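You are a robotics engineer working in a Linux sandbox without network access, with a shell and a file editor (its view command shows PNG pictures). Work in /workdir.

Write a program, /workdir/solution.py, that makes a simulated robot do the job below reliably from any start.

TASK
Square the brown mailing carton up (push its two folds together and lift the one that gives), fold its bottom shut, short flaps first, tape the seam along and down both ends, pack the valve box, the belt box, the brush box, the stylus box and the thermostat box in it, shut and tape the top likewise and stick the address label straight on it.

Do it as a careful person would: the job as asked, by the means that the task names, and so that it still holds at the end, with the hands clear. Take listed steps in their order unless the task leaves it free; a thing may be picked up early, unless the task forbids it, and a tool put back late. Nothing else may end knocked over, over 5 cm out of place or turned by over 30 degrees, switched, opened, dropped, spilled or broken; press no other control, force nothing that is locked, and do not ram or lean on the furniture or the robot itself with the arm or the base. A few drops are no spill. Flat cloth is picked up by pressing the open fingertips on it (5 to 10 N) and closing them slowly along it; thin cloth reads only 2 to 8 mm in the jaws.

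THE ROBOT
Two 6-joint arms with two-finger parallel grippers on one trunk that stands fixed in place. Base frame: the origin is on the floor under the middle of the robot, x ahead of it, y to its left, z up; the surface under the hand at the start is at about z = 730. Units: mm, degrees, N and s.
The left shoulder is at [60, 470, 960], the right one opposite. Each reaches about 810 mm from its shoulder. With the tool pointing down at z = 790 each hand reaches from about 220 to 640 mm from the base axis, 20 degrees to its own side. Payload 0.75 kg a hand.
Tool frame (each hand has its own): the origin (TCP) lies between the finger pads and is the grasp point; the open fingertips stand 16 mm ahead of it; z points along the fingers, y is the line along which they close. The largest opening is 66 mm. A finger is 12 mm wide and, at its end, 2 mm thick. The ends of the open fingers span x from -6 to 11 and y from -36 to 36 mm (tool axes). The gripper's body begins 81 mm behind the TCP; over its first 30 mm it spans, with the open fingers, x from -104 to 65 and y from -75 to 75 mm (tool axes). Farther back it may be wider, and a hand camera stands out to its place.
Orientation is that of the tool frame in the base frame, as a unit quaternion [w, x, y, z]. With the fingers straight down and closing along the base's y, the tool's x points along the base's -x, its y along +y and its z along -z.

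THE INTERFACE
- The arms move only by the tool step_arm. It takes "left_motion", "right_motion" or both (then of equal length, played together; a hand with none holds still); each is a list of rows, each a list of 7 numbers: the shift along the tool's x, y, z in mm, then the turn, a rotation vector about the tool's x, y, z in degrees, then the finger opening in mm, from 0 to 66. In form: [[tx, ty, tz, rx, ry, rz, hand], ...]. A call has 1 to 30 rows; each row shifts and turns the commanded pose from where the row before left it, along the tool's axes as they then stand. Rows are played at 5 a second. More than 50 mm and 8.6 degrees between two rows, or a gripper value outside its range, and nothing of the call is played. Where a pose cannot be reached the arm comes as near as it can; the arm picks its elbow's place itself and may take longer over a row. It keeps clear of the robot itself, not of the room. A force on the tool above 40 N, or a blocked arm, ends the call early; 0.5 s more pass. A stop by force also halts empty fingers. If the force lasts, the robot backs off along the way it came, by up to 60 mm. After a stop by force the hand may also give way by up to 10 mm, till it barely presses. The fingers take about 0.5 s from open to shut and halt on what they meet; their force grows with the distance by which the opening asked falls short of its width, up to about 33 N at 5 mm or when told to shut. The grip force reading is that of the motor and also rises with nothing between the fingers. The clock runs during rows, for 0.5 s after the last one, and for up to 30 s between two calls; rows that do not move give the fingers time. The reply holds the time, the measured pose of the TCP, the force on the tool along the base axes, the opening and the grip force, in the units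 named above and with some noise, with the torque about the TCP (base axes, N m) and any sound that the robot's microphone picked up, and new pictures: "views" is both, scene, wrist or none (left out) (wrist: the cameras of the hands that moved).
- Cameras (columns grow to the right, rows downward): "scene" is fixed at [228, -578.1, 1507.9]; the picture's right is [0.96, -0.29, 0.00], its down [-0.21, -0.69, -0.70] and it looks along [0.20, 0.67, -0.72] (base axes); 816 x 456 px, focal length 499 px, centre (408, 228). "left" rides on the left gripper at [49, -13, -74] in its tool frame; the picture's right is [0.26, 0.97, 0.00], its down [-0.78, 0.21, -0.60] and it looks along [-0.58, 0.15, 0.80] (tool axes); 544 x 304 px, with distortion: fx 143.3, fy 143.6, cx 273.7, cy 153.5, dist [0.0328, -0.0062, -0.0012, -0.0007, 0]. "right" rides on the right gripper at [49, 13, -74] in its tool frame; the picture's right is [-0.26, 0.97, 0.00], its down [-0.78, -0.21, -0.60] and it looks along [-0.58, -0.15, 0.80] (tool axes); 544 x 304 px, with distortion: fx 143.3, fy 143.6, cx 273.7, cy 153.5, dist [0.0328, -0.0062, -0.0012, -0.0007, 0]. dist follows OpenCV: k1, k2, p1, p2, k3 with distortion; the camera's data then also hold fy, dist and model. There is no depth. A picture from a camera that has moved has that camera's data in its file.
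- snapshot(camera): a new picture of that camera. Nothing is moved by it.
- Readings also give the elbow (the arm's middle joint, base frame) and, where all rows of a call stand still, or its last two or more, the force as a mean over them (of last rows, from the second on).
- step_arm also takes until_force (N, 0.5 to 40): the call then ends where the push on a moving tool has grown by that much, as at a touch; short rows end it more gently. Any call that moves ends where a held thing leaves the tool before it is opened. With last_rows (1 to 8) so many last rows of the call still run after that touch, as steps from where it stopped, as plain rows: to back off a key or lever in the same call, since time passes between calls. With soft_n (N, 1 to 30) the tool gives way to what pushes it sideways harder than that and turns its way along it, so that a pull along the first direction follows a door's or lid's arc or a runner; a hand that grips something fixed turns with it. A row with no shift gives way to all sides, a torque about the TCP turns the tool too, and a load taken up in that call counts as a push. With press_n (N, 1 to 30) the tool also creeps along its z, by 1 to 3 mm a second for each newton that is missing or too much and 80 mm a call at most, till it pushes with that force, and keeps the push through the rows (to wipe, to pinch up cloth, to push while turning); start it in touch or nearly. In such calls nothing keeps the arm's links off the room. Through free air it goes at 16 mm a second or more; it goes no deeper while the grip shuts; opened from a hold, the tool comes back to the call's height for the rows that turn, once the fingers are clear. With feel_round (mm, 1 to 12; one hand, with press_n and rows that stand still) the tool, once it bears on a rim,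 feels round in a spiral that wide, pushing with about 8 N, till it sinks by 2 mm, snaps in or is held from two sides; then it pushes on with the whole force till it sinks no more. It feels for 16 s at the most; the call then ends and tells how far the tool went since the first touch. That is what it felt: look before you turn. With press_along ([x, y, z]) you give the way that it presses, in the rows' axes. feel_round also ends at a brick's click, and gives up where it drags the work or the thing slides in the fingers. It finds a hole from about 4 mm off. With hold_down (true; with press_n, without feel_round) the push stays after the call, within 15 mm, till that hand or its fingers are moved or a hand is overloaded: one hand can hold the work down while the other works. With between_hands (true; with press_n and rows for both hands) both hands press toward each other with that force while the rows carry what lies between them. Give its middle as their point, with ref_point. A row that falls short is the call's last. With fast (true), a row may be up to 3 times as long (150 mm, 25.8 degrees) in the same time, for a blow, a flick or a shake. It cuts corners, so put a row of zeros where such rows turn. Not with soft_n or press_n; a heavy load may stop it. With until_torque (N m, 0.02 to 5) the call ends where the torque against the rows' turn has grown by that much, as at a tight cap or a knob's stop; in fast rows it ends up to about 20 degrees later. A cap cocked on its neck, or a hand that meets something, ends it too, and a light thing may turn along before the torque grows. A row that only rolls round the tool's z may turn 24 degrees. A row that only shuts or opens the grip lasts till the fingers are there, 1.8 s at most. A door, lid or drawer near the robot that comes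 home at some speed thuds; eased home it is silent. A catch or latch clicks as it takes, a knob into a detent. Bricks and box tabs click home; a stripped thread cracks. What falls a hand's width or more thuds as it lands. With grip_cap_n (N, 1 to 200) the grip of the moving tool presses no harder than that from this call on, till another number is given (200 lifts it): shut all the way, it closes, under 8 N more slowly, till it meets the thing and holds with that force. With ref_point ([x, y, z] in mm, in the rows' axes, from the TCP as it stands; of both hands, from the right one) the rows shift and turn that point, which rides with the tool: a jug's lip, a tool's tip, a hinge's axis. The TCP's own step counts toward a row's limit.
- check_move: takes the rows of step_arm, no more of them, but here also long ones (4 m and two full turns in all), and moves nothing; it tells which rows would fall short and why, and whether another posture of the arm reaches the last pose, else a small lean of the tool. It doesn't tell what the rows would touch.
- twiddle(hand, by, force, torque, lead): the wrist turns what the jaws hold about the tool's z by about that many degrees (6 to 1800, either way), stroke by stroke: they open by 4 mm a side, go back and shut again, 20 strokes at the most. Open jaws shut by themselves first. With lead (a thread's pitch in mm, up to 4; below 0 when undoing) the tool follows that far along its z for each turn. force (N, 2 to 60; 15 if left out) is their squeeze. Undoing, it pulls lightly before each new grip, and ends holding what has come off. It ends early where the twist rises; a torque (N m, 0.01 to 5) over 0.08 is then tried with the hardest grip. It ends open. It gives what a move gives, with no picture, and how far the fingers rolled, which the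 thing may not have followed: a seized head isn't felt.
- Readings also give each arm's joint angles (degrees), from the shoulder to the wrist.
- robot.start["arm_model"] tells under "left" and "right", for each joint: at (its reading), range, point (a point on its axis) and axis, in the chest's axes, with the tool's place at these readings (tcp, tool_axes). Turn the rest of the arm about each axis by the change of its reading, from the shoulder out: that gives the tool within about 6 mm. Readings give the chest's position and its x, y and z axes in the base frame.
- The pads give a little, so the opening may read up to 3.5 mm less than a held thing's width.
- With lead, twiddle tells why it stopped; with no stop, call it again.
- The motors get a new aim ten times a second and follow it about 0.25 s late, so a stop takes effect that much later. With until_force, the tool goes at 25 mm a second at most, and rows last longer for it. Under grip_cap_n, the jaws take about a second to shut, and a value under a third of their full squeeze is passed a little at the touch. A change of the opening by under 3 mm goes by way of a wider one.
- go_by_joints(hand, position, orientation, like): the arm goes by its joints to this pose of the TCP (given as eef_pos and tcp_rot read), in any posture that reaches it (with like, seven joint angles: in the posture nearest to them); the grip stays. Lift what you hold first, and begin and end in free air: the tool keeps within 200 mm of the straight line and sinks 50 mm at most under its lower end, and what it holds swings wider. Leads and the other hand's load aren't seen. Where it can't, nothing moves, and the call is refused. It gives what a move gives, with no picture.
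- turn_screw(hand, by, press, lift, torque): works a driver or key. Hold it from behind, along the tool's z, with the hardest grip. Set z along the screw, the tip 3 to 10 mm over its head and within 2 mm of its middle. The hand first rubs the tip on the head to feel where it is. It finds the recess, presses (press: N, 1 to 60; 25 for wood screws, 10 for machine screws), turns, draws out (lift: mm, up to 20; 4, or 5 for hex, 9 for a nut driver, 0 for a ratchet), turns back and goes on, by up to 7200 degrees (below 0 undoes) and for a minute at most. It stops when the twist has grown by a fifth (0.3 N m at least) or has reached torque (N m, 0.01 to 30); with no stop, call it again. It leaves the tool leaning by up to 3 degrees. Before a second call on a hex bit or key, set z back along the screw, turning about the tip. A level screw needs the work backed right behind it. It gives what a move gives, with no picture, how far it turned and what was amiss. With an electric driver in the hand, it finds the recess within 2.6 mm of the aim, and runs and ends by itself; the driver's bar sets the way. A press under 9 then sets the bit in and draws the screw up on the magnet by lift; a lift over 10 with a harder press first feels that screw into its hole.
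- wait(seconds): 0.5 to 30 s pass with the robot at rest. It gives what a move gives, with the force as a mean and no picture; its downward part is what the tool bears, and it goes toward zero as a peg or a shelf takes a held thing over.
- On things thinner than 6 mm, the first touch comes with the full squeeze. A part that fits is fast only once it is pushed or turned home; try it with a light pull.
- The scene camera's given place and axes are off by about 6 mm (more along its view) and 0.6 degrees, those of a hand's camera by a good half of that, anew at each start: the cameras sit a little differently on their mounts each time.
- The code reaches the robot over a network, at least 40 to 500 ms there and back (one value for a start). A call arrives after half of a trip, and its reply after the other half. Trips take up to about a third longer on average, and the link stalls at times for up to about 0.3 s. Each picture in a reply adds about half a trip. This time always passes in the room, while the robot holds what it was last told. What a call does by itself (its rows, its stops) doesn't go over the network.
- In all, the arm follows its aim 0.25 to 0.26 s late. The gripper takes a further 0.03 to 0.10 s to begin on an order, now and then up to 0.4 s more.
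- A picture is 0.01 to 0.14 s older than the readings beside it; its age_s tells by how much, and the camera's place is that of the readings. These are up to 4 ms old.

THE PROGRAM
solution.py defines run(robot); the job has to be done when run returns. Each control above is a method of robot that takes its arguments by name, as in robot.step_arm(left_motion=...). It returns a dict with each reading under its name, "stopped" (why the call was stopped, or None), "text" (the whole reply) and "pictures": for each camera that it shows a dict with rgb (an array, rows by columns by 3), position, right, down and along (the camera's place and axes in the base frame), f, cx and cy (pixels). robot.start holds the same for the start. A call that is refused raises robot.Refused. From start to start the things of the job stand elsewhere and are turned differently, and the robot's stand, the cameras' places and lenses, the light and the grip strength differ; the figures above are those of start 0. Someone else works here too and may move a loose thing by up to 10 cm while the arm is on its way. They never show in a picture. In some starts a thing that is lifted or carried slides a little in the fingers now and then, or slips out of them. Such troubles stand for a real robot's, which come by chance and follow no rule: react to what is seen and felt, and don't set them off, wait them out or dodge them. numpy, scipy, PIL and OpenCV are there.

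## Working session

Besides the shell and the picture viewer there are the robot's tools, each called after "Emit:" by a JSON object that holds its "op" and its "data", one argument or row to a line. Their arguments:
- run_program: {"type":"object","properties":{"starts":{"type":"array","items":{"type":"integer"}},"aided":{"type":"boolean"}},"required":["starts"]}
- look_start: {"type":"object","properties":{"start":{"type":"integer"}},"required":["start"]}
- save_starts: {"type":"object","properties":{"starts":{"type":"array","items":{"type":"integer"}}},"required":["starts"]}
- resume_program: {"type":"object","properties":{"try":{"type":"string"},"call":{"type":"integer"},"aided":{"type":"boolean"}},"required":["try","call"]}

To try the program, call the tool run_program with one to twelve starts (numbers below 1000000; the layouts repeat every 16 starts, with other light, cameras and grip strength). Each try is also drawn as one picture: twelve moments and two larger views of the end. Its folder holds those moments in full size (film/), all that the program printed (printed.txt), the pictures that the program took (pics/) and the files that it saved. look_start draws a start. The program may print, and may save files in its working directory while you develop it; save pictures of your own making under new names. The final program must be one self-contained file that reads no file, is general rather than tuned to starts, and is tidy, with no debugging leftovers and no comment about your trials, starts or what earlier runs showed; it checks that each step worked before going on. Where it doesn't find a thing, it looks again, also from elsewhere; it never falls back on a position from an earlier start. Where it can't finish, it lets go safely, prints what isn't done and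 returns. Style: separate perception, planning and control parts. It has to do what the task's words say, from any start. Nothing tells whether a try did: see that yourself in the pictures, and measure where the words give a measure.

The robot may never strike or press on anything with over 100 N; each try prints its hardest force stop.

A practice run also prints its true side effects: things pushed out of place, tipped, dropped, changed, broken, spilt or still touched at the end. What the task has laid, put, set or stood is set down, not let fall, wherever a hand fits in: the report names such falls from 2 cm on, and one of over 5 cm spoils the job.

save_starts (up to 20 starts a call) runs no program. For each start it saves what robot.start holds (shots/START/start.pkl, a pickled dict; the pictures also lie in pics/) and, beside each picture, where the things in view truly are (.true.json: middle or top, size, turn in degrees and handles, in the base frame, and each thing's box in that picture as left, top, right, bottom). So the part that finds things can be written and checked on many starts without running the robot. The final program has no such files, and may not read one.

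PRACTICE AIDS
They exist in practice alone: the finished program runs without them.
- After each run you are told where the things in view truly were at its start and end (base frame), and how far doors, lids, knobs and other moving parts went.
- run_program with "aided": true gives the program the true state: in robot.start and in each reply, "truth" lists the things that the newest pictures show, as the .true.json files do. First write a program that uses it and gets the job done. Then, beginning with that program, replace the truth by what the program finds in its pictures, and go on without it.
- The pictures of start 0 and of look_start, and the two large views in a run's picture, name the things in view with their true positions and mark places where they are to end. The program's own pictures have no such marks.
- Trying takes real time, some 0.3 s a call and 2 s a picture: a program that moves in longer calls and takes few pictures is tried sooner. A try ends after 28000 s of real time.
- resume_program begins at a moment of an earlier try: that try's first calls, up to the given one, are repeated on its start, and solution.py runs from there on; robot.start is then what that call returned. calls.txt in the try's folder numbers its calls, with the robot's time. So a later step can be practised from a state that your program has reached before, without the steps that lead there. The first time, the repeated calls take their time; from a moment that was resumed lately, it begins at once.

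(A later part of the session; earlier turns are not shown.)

```bash
cd /workdir; sed -n 330,560p src/d2_moves.py
```

```text
        box = max((box.shifted(0, 0, 0, turn=turn) for turn in range(0, 360, 90 if size[0] == size[1] else 180)),
                  key=lambda place: min(ease('left', grasp(place)), ease('left', grasp(place, 180))))
        self.approach(min(size[1] + 24, 66), left=grasp(box, 180))
        body.move(left=grasp(box, 62))
        body.settle('left')
        box = last_look(box)
        body.move(left=[grasp(box, size[2] + 8), grasp(box)], speed=12)
        body.move(left=grasp(box).moved(grip=0), still=2)
        self.box_from = grasp(box)
        self.carrying('left', 0.1, points=block((-75, 75), (-30, 30), [45]))
        self.check_grip('left', size[1])
        body.move(left=grasp(box, 180))

    def stow(self, name, size, carton):
        """Sets the held box down in its slot."""
        body, (u, v, along, pitch) = self.body, SLOTS[name]
        slot, turn = carton.shifted(u, v, 11), rx(8 * np.sign(v)) @ rz(180 * (u > 20))

        def over(height):
            return slot.way(turn @ vec(along, 0, pinch_height(size)) + height * Z, turn @ pointing(0, pitch))

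        self.approach(left=over(195))
        body.move(left=over(150))
        body.settle('left')
        body.move(left=over(30), speed=20)
        self.mark(name)
        self.check_grip('left', size[1])
        body.move(left=over(0), speed=8)
        self.box_from = None
        self.carrying('left')
        body.move(left=over(0).moved(grip=min(size[1] + 10, 66)), still=2)
        body.move(left=over(190), speed=25)

    # ---- the tape gun ----

    @staticmethod
    def tipping(gun, q):
        """Steps that raise the gun's handle while its roller rests on the table, which spares the grip its weight,
        and steps that then lift the gun."""
        steps, start = [], q
        for share, lift in [(k / 18, 0) for k in range(1, 19)] + [(1, z) for z in (4, 9, 16, 25, 45, 70, 100, 135)]:
            q = vec(*q[:3], start[3] + (84 - start[3]) * share, start[4] + (88 - start[4]) * share, start[5])
            for _ in range(8):
                points, axes, tcp, R = chain('right', q)
                rim = tcp + R @ on_gun(GUN_RIM)
                miss = gun.point(*GUN_RIM) - 25 * share * X + (lift + 12 * np.hypot(*R[2, :2])) * Z - rim
                q[:3] += np.degrees(np.linalg.solve(np.cross(axes[:3], rim - points[:3]).T, miss))
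            steps.append((q, Way(*forward('right', q))))
        return steps[:18], steps[17:]

    @staticmethod
    def gun_swing(aloft):
        """The postures by way of which the lifted gun goes to work. They keep the hand level, so the gun does not pivot in the jaws."""
        return [aloft, vec(aloft[0], -15, 108, 90, 70, aloft[5]), vec(0, -15, 108, 90, -18, aloft[5]), GUN_READY]

    def gun_grasp(self, gun):
        """The grasp on the handle, and the gun's place once held: turned a little where the wrist's roll would run out."""
        for twist in sorted(range(-12, 13), key=abs):
            held = gun.shifted(*GUN_GRIP, turn=twist).shifted(*-GUN_GRIP)
            grasp = held.way(GUN_GRIP, GUN_TO_TOOL, at=np.zeros(3))
            q = inverse('right', grasp.tcp, grasp.R)
            if q is not None and q[4] > 0 and abs(q[5] - self.body.arms['right'].offset[5]) < 172:
                return grasp, held
        raise Trouble('the tape gun is out of reach')

    def take_gun(self, gun, last_look):
        body, arm = self.body, self.body.arms['right']
        grasp, held = self.gun_grasp(gun)
        self.approach(45, right=grasp.moved(130 * Z))
        body.move(right=grasp.moved(60 * Z))
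        body.settle('right')
        last_look()
        body.move(right=grasp, speed=12)
        body.move(right=grasp.moved(grip=0), still=2)
        if not 19 < body.width('right') < 24:
            body.move(right=grasp.moved(grip=45), still=2)
            raise Trouble('the handle does not lie right in the fingers')
        tip, lift = self.tipping(held, arm.q)
        self.gun_path = tip, lift = [(arm.q, grasp)] + tip, lift
        self.carrying('right', 0.3)
        body.play({'right': tip[1:]})
        self.carrying('right', 0.45, on_gun(GUN_MASS), on_gun(GUN_BULK))
        body.play({'right': lift})
        for q in self.gun_swing(arm.q)[1:]:
            body.swing(right=q)
            self.mark('gun')

    def put_gun_back(self):
        body, (tip, lift) = self.body, self.gun_path
        for q in self.gun_swing(lift[-1][0])[::-1]:
            body.swing(right=q)
            self.mark('gun')
        body.play({'right': lift[::-1]})
        self.carrying('right', 0.3)
        body.play({'right': tip[::-1]})
        self.gun_path = None
        self.carrying('right')
        body.move(right=body.aim('right').moved(grip=45), still=2)
        body.move(right=body.aim('right').moved(110 * Z), speed=20)

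    def tape(self, rim):
        """One strip up the right wall, along the seam and down the left wall, while the left hand holds the carton."""
        body, trim, nose = self.body, np.zeros(3), on_gun(GUN_ROLLER)

        def roller(u, z, lean, along=0.0, down=0.0):
            c, s = cos_sin(lean)
            R = np.array([[s, c, 0], [0, 0, -1], [-c, s, 0]])
            return rim.way(trim + (u, 0, z + 1.5), R @ GUN_TO_TOOL, push=vec(along, 0, -down), at=nose)

        def roll(*specs, speed=5, until=lambda u, z: True, nudge=(0, 0), tries=5):
            for _ in range(tries):
                body.move(right=[roller(*spec) for spec in specs], speed=speed, turn=4)
                u, v, z = rim.local(body.where('right', nose).p)
                self.mark(f'{specs[-1]} {u:.0f} {v:.0f} {z - 1.5:.0f} {trim} {body.width("right")} {body.reply.get("heard")} {body.force("right")}')
                trim[1] = np.clip(trim[1] - 0.6 * v, -25, 25)
                if until(u, z - 1.5):
                    return
                trim[[0, 2]] += nudge
                specs = specs[-1:]
            raise Trouble('the tape gun does not get round the corner')

        def aside(z, push=0.0):
            return rim.way((-35, 58, z), pointing(-45, 45), 0, -push * Z)

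        ready = roller(180, 50, -8)
        body.swing(right=inverse('right', ready.tcp, ready.R, body.arms['right'].q))
        body.move(right=roller(152, -20, -8))
        body.move(right=roller(148, -50, -8), speed=10)
        body.settle('right', within=3)
        free = body.width('right')
        roll((126, -51, -8, -8))
        roll((126, -26, -8, -8), speed=6)
        roll((126, -7, -8, -8), until=lambda u, z: z > -14, nudge=(0, 6))
        roll((126, -2, -8, -1.5), (126, 22, -8, -1.5), until=lambda u, z: z > 14, nudge=(0, 6), speed=7)
        roll((100, 20, -8, -1.5), until=lambda u, z: u < 104 and body.width('right') < free + 0.7, nudge=(-5, 3))
        trim[[0, 2]] = 0
        roll((94, 12, -8, -1.5, 10), (56, 12, -6, -1.5, 10), speed=7, until=lambda u, z: z > 0, tries=1)
        roll((15, 12, -5, -1.5, 10), speed=8)
        body.move(left=[body.aim('left').moved(25 * Z), aside(30)], speed=15)
        body.move(left=aside(2, 14), speed=8)
        roll((-35, 12, 0, -1, 10), speed=8)
        roll((-68, 12, 17, 0, 11), speed=6)
        roll((-94, 12, 35, 0, 11), speed=6)
        roll((-110, 12, 44, 0, 6.5), (-124, 4, 51, 0, 3.3), (-126, -10, 53, 0, 4), speed=4,
             until=lambda u, z: u < -118 and z < 0, nudge=(-7, -3))
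        trim[0] = 0
        roll((-128, -14, 53, 8, 4), speed=4)
        roll((-129, -34, 53, 8.5, 5), speed=6)
        roll((-129, -53, 53, 8.5, 5), speed=6, until=lambda u, z: z < -42, nudge=(0, -7))
        trim[:] = 0
        body.move(right=roller(-127, -56, 32, 6.4, 4.8), speed=3, turn=4)
        body.move(right=[roller(-150, -52, 25), roller(-160, 30, 20), roller(-100, 70, 0)], speed=15)
        body.move(left=[aside(30), aside(110)])

    # ---- the label ----

    def take_label(self, label, last_look):
        """Pinches the end that overhangs the feeder and peels the label off. Its first axis points away from that end."""
        def tab(x, z, grip=None):
            return label.way((x - 57, 0, z), pointing(0, 20, 90), grip)

        self.approach(30, right=tab(-30, 90))
        self.body.move(right=tab(-15, 2), speed=20)
        self.body.settle('right')
        last_look()
        self.body.move(right=[tab(14, 2), tab(14, 2, 0)], speed=8, still=2)
        self.body.move(right=[tab(19, 25), tab(29, 55)], speed=4)
        self.body.move(right=tab(20, 130), speed=12)
        self.carrying('right', points=block((-40, 40), (-100, 100), (20, 110)))

    def lay_label(self, spot, last_look):
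        """Lands the label's free end and rolls it down, so that its middle comes to `spot`."""
        body = self.body

        def pinch(u, z, grip=None):
            return spot.way((u, 0, z), pointing(180, 28, 90), grip)

        def finger(z, push=0.0):
            return spot.way((-20, 0, z), pointing(0, 50), 0, -push * Z)

        self.approach(right=pinch(19, 130))
        spot = last_look()
        body.move(right=pinch(19, 78), speed=12)
        body.settle('right')
        self.mark('a')
        body.move(right=pinch(19, 60), speed=3)
        self.mark('b')
        body.move(right=[pinch(-57 + np.sqrt(98 ** 2 - z ** 2), z) for z in (50, 40, 30, 20, 10, 6)], speed=4)
        self.mark('c')
        self.approach(0, left=finger(60))
        body.move(left=[finger(15), finger(4, 8)], speed=8)
        self.mark('d')
        body.move(right=[pinch(41, 7, 6), pinch(41, 7, 6)], still=2)
        body.move(right=[pinch(72, 10), pinch(95, 40)], speed=4)
        self.carrying('right')
        self.mark('e')
        body.move(left=finger(50), right=pinch(110, 80))

    def rub_label(self, label):
        """Both hands stroke the label from its middle outward, lane by lane; their pulls on the carton cancel."""
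        def finger(end, u, v, z, push=0.0):
            return label.way((end * u, v, z), pointing(90 + 90 * end, 47), 0, -push * Z)

        self.enter(finger, 60, 0, 70)
        self.both(finger, (26, 0, 20))
        self.body.settle('left', 'right')
        for v in 0, -26, 26:
            self.both(finger, (26, v, 12), (26, v, 2, 5.5), (50, v, 2, 5.5), (50, v, 12), speed=8)
        self.both(finger, (70, 0, 80))

    def mark(self, name):
        pass

    def begin(self, at, name):
        pass
```

```bash
cd /workdir; cat src/e_job.py; cat src/c2_eyes.py
```

```text
# ======================================================================================
# The job: each step looks, acts and checks; one that fails is begun again from a new look
# ======================================================================================

# Joint angles (left, right) from which the hand cameras see the whole table, spread so that they show the joints' offsets.
SURVEY = [((-9, 11, 129, 89, -40, -38), (53, -3, 123, 52, 31, 21)), ((-7, 15, 105, -28, 72, -33), (61, 16, 99, -17, 64, -82)),
          ((-69, 8, 108, 20, 47, -105), (40, 38, 59, 9, 109, 12)), ((-65, 2, 128, 62, 40, 90), (45, -1, 111, -11, 95, 73)),
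          ((-58, 18, 99, 16, 106, 66), (19, 2, 135, -84, -27, 46)), ((-40, 29, 77, -17, 68, 136), (3, 12, 107, 20, 68, 58)),
          ((-25, 0, 100, 0, 80, 0), (5, 0, 100, 0, 80, 0))]
VIEWPOINTS = [(0, 320, 57), (20, 280, 68), (-15, 360, 50)]      # aside, distance, pitch
END_ON = [(35, 270, 45), (25, 300, 52), (40, 240, 45)]
RAISED = dict(left=0, right=0, near=0, far=0)


class Undone(Trouble):
    """The work of an earlier step has to be done again."""

    def __init__(self, why, step):
        super().__init__(why)
        self.step = step


class Job:
    def __init__(self, robot):
        self.body = Body(robot)
        self.eyes = Eyes(self.body)
        self.room = Room({})
        self.moves = Moves(self.body, self.room)
        self.carton, self.form, self.views = None, {}, []
        self.doubts = []        # the places and forms that the carton may have, if a move on it has not been checked
        self.packed = set()

    # ---- looking ----

    def survey(self):
        body, views = self.body, []
        for hand in SIDE:
            body.anchor(hand)
        for shift in np.zeros(6), vec(6, -6, 0, 0, 8, 15):
            for left, right in SURVEY:
                body.swing(0, left=left + shift, right=right + shift)
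                body.wait(0.5)
                views += self.eyes.shoot('left', 'right')
            body.swing(**PARK)
            views += self.eyes.shoot('scene')
            things = self.eyes.calibrate(views)
            if things:
                break
        else:
            raise Trouble('not all things of the job are to be seen')
        for hand in SIDE:
            body.arms[hand].offset = self.eyes.rigs[hand][:6].copy()
            body.anchor(hand)
        self.room.things, self.doubts = things, [(things[FLAT], {})]

    def expect(self, place, form):
        self.carton, self.form = place, form
        shape = carton_shape(form)
        self.room.carton = (place, shape.low, shape.high)

    def intend(self, place=None, **angles):
        """Notes where the next move is to take the carton, and which of its angles it is to change."""
        self.doubts = [(place or self.carton, {**self.form, **angles})] + [(self.carton, self.form)] * (place is not None)

    def see_carton(self, good=lambda form: True, viewpoints=VIEWPOINTS, hands=tuple(HANDS)):
        """Finds the carton, from ever new viewpoints till it is seen to be `good`, and tells whether it is."""
        options, found = self.doubts or [(self.carton, self.form)], False
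        self.expect(*options[0])
        for k, viewpoint in enumerate(viewpoints):
            height = self.room.carton[2][2]
            self.moves.gaze(*viewpoint, **{hand: self.carton.point(60 * HANDS[hand], 0, 0.6 * height) for hand in hands})
            self.views = self.eyes.shoot(*hands)
            seen = self.eyes.likeliest(self.views, options, 60 + 50 * k, 20 + 12 * k)
            if seen:
                (place, angles), form = seen
                self.expect(place, {**form, **{name: angles[name] for name in angles if name == 'skew'}})
                self.doubts, found = [], True
                if good(angles):
                    return True
        if not found:
            raise Trouble('the carton is not to be seen as it should be')
        return False

    def see(self, hand, shape, reach=120, turn=45):
        """Finds a thing anew with one hand's camera."""
        guess = self.room.things[shape]
        for viewpoint in VIEWPOINTS:
            self.moves.gaze(*viewpoint, **{hand: guess.origin})
            place = self.eyes.find(self.eyes.shoot(hand), shape, guess, reach, turn)
            if place:
                self.room.things[shape] = place
                return place
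        raise Trouble('it is not to be seen')

    def last_look(self, shape, place, *cameras):
        """Just before a first touch: the thing's place as seen from close by, if it still is about where it was."""
        seen = self.eyes.confirm(self.eyes.shoot(*cameras), shape, place)
        if seen is None:
            raise Trouble('it has been moved')
        return seen

    @property
    def rim(self):
        return self.carton.shifted(0, 0, self.form['rim'])

    @property
    def upright(self):
        return self.form.get('rim') == FOOT_RIM

    # ---- the steps ----

    def clear_flat(self):
        """Draws the flat carton to where both hands have room at its folds."""
        spot = self.room.choose(SQUARING)
        for slack in 11, 11, 14, 18:
            if self.room.shortfall(SQUARING, self.carton, spot) < slack:
                return
            self.intend(spot)
            self.moves.slide_flat(self.carton, spot, lambda: self.last_look(FLAT, self.carton, *HANDS))
            self.see_carton()
        raise Trouble('the flat carton does not come to a free place')

    def square(self):
        if not self.form:
            self.clear_flat()
        skew = self.form.get('skew', 90)
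        if skew > 12:
            flat = self.carton.shifted(78 - 80 * cos_sin(skew)[1], 0, 0) if self.form else self.carton
            self.intend(flat.shifted(-110, 0, 0), skew=0)
            self.doubts.append((flat.shifted(-50, 0, 0), dict(skew=40)))
            self.moves.square_up(flat, 90 - skew, lambda: self.last_look(FLAT, flat, *HANDS))
            if not self.see_carton(lambda form: form.get('skew', 90) <= 12):
                raise Trouble('the carton has not stayed square')

    def stand(self):
        if 'rim' not in self.form:
            if self.form.get('skew', 90) > 15:
                raise Undone('the carton has fallen flat', self.square)
            goal = self.room.choose(PACKING)
            self.intend(goal, rim=HEAD_RIM, skew=0, **RAISED)
            self.moves.stand_on_head(self.carton, goal)
            if not self.see_carton(lambda form: 'rim' in form):
                raise Trouble('the carton does not stand')

    def bring(self, station):
        """Moves the standing carton to where the next work can be done. A tube with no flap folded is limp and is spared that."""
        goal, limp = self.room.choose(station), not self.upright and self.form['left'] == 0
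        for slack in 10, 15, 25:
            if self.room.shortfall(station, self.carton, goal) < slack + 15 * limp:
                return
            self.intend(goal, skew=0)
            self.moves.carry(self.carton, goal, self.upright)
            self.see_carton()
        raise Trouble('the carton does not come to its place')

    def flare(self):
        self.bring(PACKING)
        angle = 95 if self.upright else 62
        self.intend(near=-0.55 * angle, far=-0.55 * angle)
        self.moves.flare_long_flaps(self.rim, angle, folded=self.form['near'] > 0)
        if not self.see_carton(lambda form: max(form['near'], form['far']) < 0):
            raise Trouble('a flap has not stayed open')

    def fold_short(self):
        self.bring(PACKING)
        self.intend(left=90, right=90)
        self.moves.fold_short_flaps(self.rim, self.upright)
        self.see_carton()

    def fold_long(self):
        self.bring(PACKING)
        self.intend(near=51, far=51)
        self.moves.fold_long_flaps(self.rim, self.upright)
        if not self.see_carton(lambda form: min(form['near'], form['far']) > 30):
            raise Undone('a long flap is caught on a short one', self.flare)

    def tape(self):
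        self.bring(TAPING)
        self.intend()
        self.moves.hold_shut(self.rim)
        self.moves.mark('held')
        self.check_shut()
        gun = self.see('right', GUN)
        self.moves.take_gun(gun, lambda: self.last_look(GUN, gun, 'right'))
        self.moves.tape(self.rim)
        self.moves.park('left')
        self.moves.put_gun_back()
        self.intend(near=90, far=90)
        if not self.see_carton(lambda form: self.eyes.taped(self.views, self.rim) > 0.7, END_ON):
            self.form.update(near=51, far=51)
            raise Trouble('the tape does not cover the seam and its ends')

    def check_shut(self):
        """With the left hand on the long flaps: both have to lie flat."""
        for viewpoint in VIEWPOINTS:
            self.moves.gaze(*viewpoint, right=self.rim.point(60, 0, -40))
            seen = self.eyes.carton(self.eyes.shoot('right'), {**self.form, 'near': 90, 'far': 90}, self.carton, 20, 10)
            if seen and min(seen[1]['near'], seen[1]['far']) > 55:
                return
        raise Undone('a long flap does not lie flat', self.flare)

    def turn_over(self):
        if not self.upright:
            goal = self.room.choose(PACKING)
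            self.intend(goal, rim=FOOT_RIM, skew=0, **RAISED)
            self.moves.turn_over(self.carton, goal)
            if not self.see_carton(lambda form: form['rim'] == FOOT_RIM):
                raise Trouble('the carton is still upside down')

    def pack(self, name):
        if name in self.packed:
            return
        shape, size = BOX_SHAPES[name], BOXES[name]
        self.bring(PACKING)
        box = self.see('left', shape)
        self.moves.pick(name, box, size, lambda place: self.last_look(shape, place, 'left'))
        self.moves.stow(name, size, self.carton)
        del self.room.things[shape]
        self.packed.add(name)

    def label(self):
        def spot():
            self.see_carton(hands=['left'])
            return self.rim.shifted(0, -41, 1.5)

        self.bring(PACKING)
        label = self.see('right', LABEL)
        self.moves.take_label(label, lambda: self.eyes.confirm(self.eyes.shoot('right'), LABEL, label))
        self.moves.lay_label(self.rim.shifted(0, -41, 1.5), spot)
        self.see_carton()
        self.moves.rub_label(self.rim.shifted(0, -41, 1.5))
        self.see_carton()
        self.eyes.find(self.views, LABEL, self.rim.shifted(0, -41, 2), 50, 40)

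    def steps(self):
        def shutting(side):
            return [(f'fold the short {side} flaps', self.fold_short), (f'fold the long {side} flaps', self.fold_long),
                    (f'tape the {side}', self.tape)]

        return [('find the things', self.survey), ('square the carton up', self.square), ('stand it on its top flaps', self.stand),
                ('spread the long bottom flaps', self.flare), *shutting('bottom'),
                ('turn the carton over', self.turn_over), ('spread the long top flaps', self.flare),
                *((f'pack the {name} box', partial(self.pack, name)) for name in BOXES),
                ('see the packed carton', self.see_carton), *shutting('top'), ('stick the label on', self.label),
                ('clear the hands', self.moves.park)]

    # ---- running the steps ----

    def run(self, at=0):
        """Goes through the steps, and gives the names of those that are left undone."""
        steps = self.steps()
        tries = [0] * len(steps)
        while at < len(steps):
            name, step = steps[at]
            self.moves.begin(at, name)
            try:
                if self.doubts:
                    self.see_carton()
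                step()
                at += 1
            except (Trouble, self.body.robot.Refused) as trouble:
                print(f'Trouble with "{name}": {trouble}')
                self.moves.let_go()
                tries[at] += 1
                if tries[at] == 4:
                    break
                if isinstance(trouble, Undone):
                    at = max(k for k in range(at) if steps[k][1] == trouble.step)
        return [name for name, _ in steps[at:]]


def run(robot):
    undone = Job(robot).run()
    print('Not done: ' + ', '.join(undone) if undone else 'The carton is packed, taped and labelled.')
# ======================================================================================
# Perception, part 2: the things of the job. Their frames lie on the table unless told otherwise
# ======================================================================================

BOXES = {'valve': (104, 38, 38), 'belt': (84, 55, 24), 'brush': (66, 42, 28), 'stylus': (50, 36, 22), 'thermostat': (46, 46, 32)}
BOX_PAINTS = {'valve': 'red', 'belt': 'blue', 'brush': 'green', 'stylus': 'yellow', 'thermostat': 'orange'}
BOX_SHAPES = {name: Shape(BOX_PAINTS[name] + ' white', [block((-0.5, 0.5), (-0.5, 0.5), (0, 1)) * size], step=5)
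              for name, size in BOXES.items()}

TABLE = Shape('table', [block((0, 700), (-1170, 0), (-0.2, 0))], step=16)
BOARD = Shape('card', [block((-100, 100), (-150, 150), (0, 9))])
LABEL = Shape('white', [block((-57, 57), (-38, 38), (0, 0.3))], step=6)
GUN = Shape('red orange', [drum(38, 11, 52, (4, 54)), block((-155, -25), (-28.5, -6.5), (14, 44))], step=6)
FLAT = Shape('card', [wedge((-50, 50), (-189.5, 0, 7), (190.5, 7, 12.5)), block((-186, 27), (-131, 131), (0, 3)),
                      wedge((-128, 128), (-187, 4.5, 7.5), (-33, 9.5, 12.5)), block((-27, 187), (-131.5, 131.5), (9.5, 12.5)),
                      wedge((-128, 128), (33, 1, 4), (187, 6, 9))])

# The erected carton: u runs along its length from its left end to its right one. The rims are the long flaps' hinges.
HEAD_RIM, FOOT_RIM = 182.0, 103.0
CARTON_PAINT = 'card orange'
SPREADS = {'skew': 20, 'near': 90, 'far': 90}


def lying(skew):
    """The opened carton on its front wall, with the end walls leaning to the right by this angle."""
    c, s = cos_sin(skew)
    return [np.vstack([block((shift - 112, shift + 112), (-130, 130), [z]) for shift, z in ((-80 * s, 0), (80 * s, 3 + 163 * c))])]


def standing(rim, skew, left, right, near, far):
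    """The carton on its top flaps or on its bottom. The upper flaps are at 0 degrees when upright and at 90 when shut."""
    c, s = cos_sin(skew)
    along, across = 113 * X, 83 * vec(s, c, 0)
    solids = [np.array([a * along + b * across + z * Z for a in (-1, 1) for b in (-1, 1) for z in (0, rim)])]
    for angle, middle, hinge in (left, -along, across), (right, along, across), (near, -across, along), (far, across, along):
        inward = unit(cross(Z, hinge)) * -np.sign(cross(Z, hinge) @ middle)
        c, s = cos_sin(angle)
        solids.append(np.array([middle + rim * Z + a * hinge + b * (c * Z + s * inward) + t * (c * inward - s * Z)
                                for a in (-0.97, 0.97) for b in (0, 79) for t in (0, 3)]))
    return solids


def carton_solids(**form):
    return standing(**form) if 'rim' in form else lying(**form)


def carton_shape(form):
    """The carton's shape for its form: no entry when flat, only the skew when opened, and all angles when it stands."""
    return Shape(CARTON_PAINT, carton_solids(**form)) if form else FLAT


class Eyes:
    """Takes pictures, calibrates the arms and cameras on them, and finds things in them."""

    def __init__(self, body):
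        self.body, self.table = body, None
        self.rigs = {camera: np.zeros(len(spread)) for camera, spread in RIG_SPREAD.items()}
        self.casts = {camera: np.zeros(2) for camera in RIG_SPREAD}

    def shoot(self, *cameras):
        views = [View(camera, self.body.robot.snapshot(camera=camera)['pictures'][camera], self.body.reply) for camera in cameras]
        return self.correct(views)

    def correct(self, views):
        for view in views:
            view.cast, view.table = self.casts[view.camera], self.table
            view.adjust(self.rigs[view.camera])
        return views

    @staticmethod
    def match(views, shape, guess, reach=110, turn=35):
        """The best place for the shape near the guess, the share of its outline that fits there, and how many points do."""
        size = max(np.linalg.norm(hull.points[:, :2], axis=1).max() for hull in shape.solids)
        step, results = np.clip(size / 7, 7, 15), []
        for widely in False, True:
            start = search(views, shape, guess, reach, turn, step) if widely else guess
            things = {shape: search(views, shape, start, step, min(turn, np.degrees(3 * step / size)), step / 3)}
            fit(views, things, (6, 4, 3, 2))
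            results.append((things[shape], *agreement(views, shape, things[shape])))
            if results[-1][1] > 0.75 and results[-1][2] > 25:
                break
        return max(results, key=lambda result: result[1] * result[2])

    def find(self, views, shape, guess, reach=110, turn=35, share=0.5):
        place, fitting, count = self.match(views, shape, guess, reach, turn)
        return place if fitting >= share and count >= 14 else None

    def carton(self, views, form, guess, reach, turn):
        """The carton's place and angles, given those to be expected, and how well they fit; None if the pictures don't show it so."""
        place = self.match(views, carton_shape(form), guess, reach, turn)[0]
        if form:
            place, form = moulded(views, CARTON_PAINT, carton_solids, place, form, {k: SPREADS[k] for k in SPREADS if k in form})
        shape = carton_shape(form)
        things = {shape: place}
        fit(views, things, (3, 2))
        fitting, count = agreement(views, shape, things[shape])
        return (things[shape], form, fitting) if fitting >= 0.55 and count >= 40 else None

    def likeliest(self, views, options, reach, turn):
        """Of several (place, form) that the carton may have, the best fitting: its place and angles as seen, and the form."""
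        found = []
        for guess, form in options:
            seen = self.carton(views, form, guess, reach, turn)
            if seen:
                found.append((seen[2] + 0.08 * (form is options[0][1]), seen[:2], form))
                if seen[2] > 0.72:
                    break
        return max(found, key=lambda f: f[0])[1:] if found else None

    def confirm(self, views, shape, place):
        """The place refined on these pictures, or None if they show that the thing is not about there."""
        seen, fitting, count = self.match(views, shape, place, 12, 6)
        return seen if fitting >= 0.3 and seen.gap(place, shape.high[0]) < 14 else None

    @staticmethod
    def taped(views, rim):
        """The least share, of the seam and of 35 mm down each end, that is seen to have the tape's deeper colour."""
        path = np.array([s for s in range(-148, 149, 4) if abs(abs(s) - 113.5) > 7], float)
        on_top = np.abs(path) < 113.5
        points = rim.origin + np.stack([path.clip(-113.5, 113.5), 0 * path, np.minimum(115 - np.abs(path), 1.5)], 1) @ rim.R.T
        normals = np.where(on_top[:, None], Z, np.sign(path)[:, None] * rim.R[:, 0])
        seen, taped = np.zeros((2, len(path)), bool)
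        for view in views:
            pixels, sight = view.project(points + np.multiply.outer([-50, 0, 50], rim.R[:, 1])[:, None]), view.pose[0] - points
            clear = (sample(view.clear, pixels[1]) > 0.99) & ((sight * normals).sum(1) > 0.2 * np.linalg.norm(sight, axis=1))
            near, middle, far = np.linalg.norm(sample(view.chroma().astype(np.float32), pixels), axis=2)
            seen |= clear
            taped |= clear & (middle > np.maximum(near, far) + 0.1)
        return min(taped[part].sum() / max(seen[part].sum(), 3) for part in (on_top, path < -113.5, path > 113.5))

    def calibrate(self, views):
        """Works out the joint offsets and camera mounts together with the places of all things. None if one is missing."""
        self.casts = {camera: colour_cast([view for view in views if view.camera == camera]) for camera in self.rigs}
        self.correct(views)
        left, right = ([view for view in views if view.camera == hand] for hand in SIDE)
        things = {FLAT: search(views, FLAT, Place((400, -40, TABLE_Z), -92), 160, 45, 22),
                  TABLE: search(views, TABLE, Place((240, 567, TABLE_Z), 0), 130, 0, 20)}
        fit(views, things, (20, 16, 12, 8, 6, 4), self.rigs)
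        self.correct(views)
        table = things[TABLE]
        things[LABEL] = self.find(right, LABEL, table.shifted(340, -840, 75), 130, 45, 0.4)
        things[GUN] = self.find(right, GUN, table.shifted(220, -990, 0), 140, 60, 0.4)
        for shape in BOX_SHAPES.values():
            things[shape] = self.find(left, shape, table.shifted(210, -200, 9), 190, 90, 0.4)
        if None in things.values():
            return None
        middle = np.mean([things[shape].point(0, 0, -9) for shape in BOX_SHAPES.values()], axis=0)
        things[BOARD] = self.match(views, BOARD, Place(middle, things[BOX_SHAPES['valve']].yaw + 90), 25, 10)[0]
        fit(views, things, (5, 3, 2, 2), self.rigs)
        self.table = things[TABLE]
        self.correct(views)
        return things if min(agreement(side, FLAT, things[FLAT])[0] for side in (left, right)) > 0.5 else None
```

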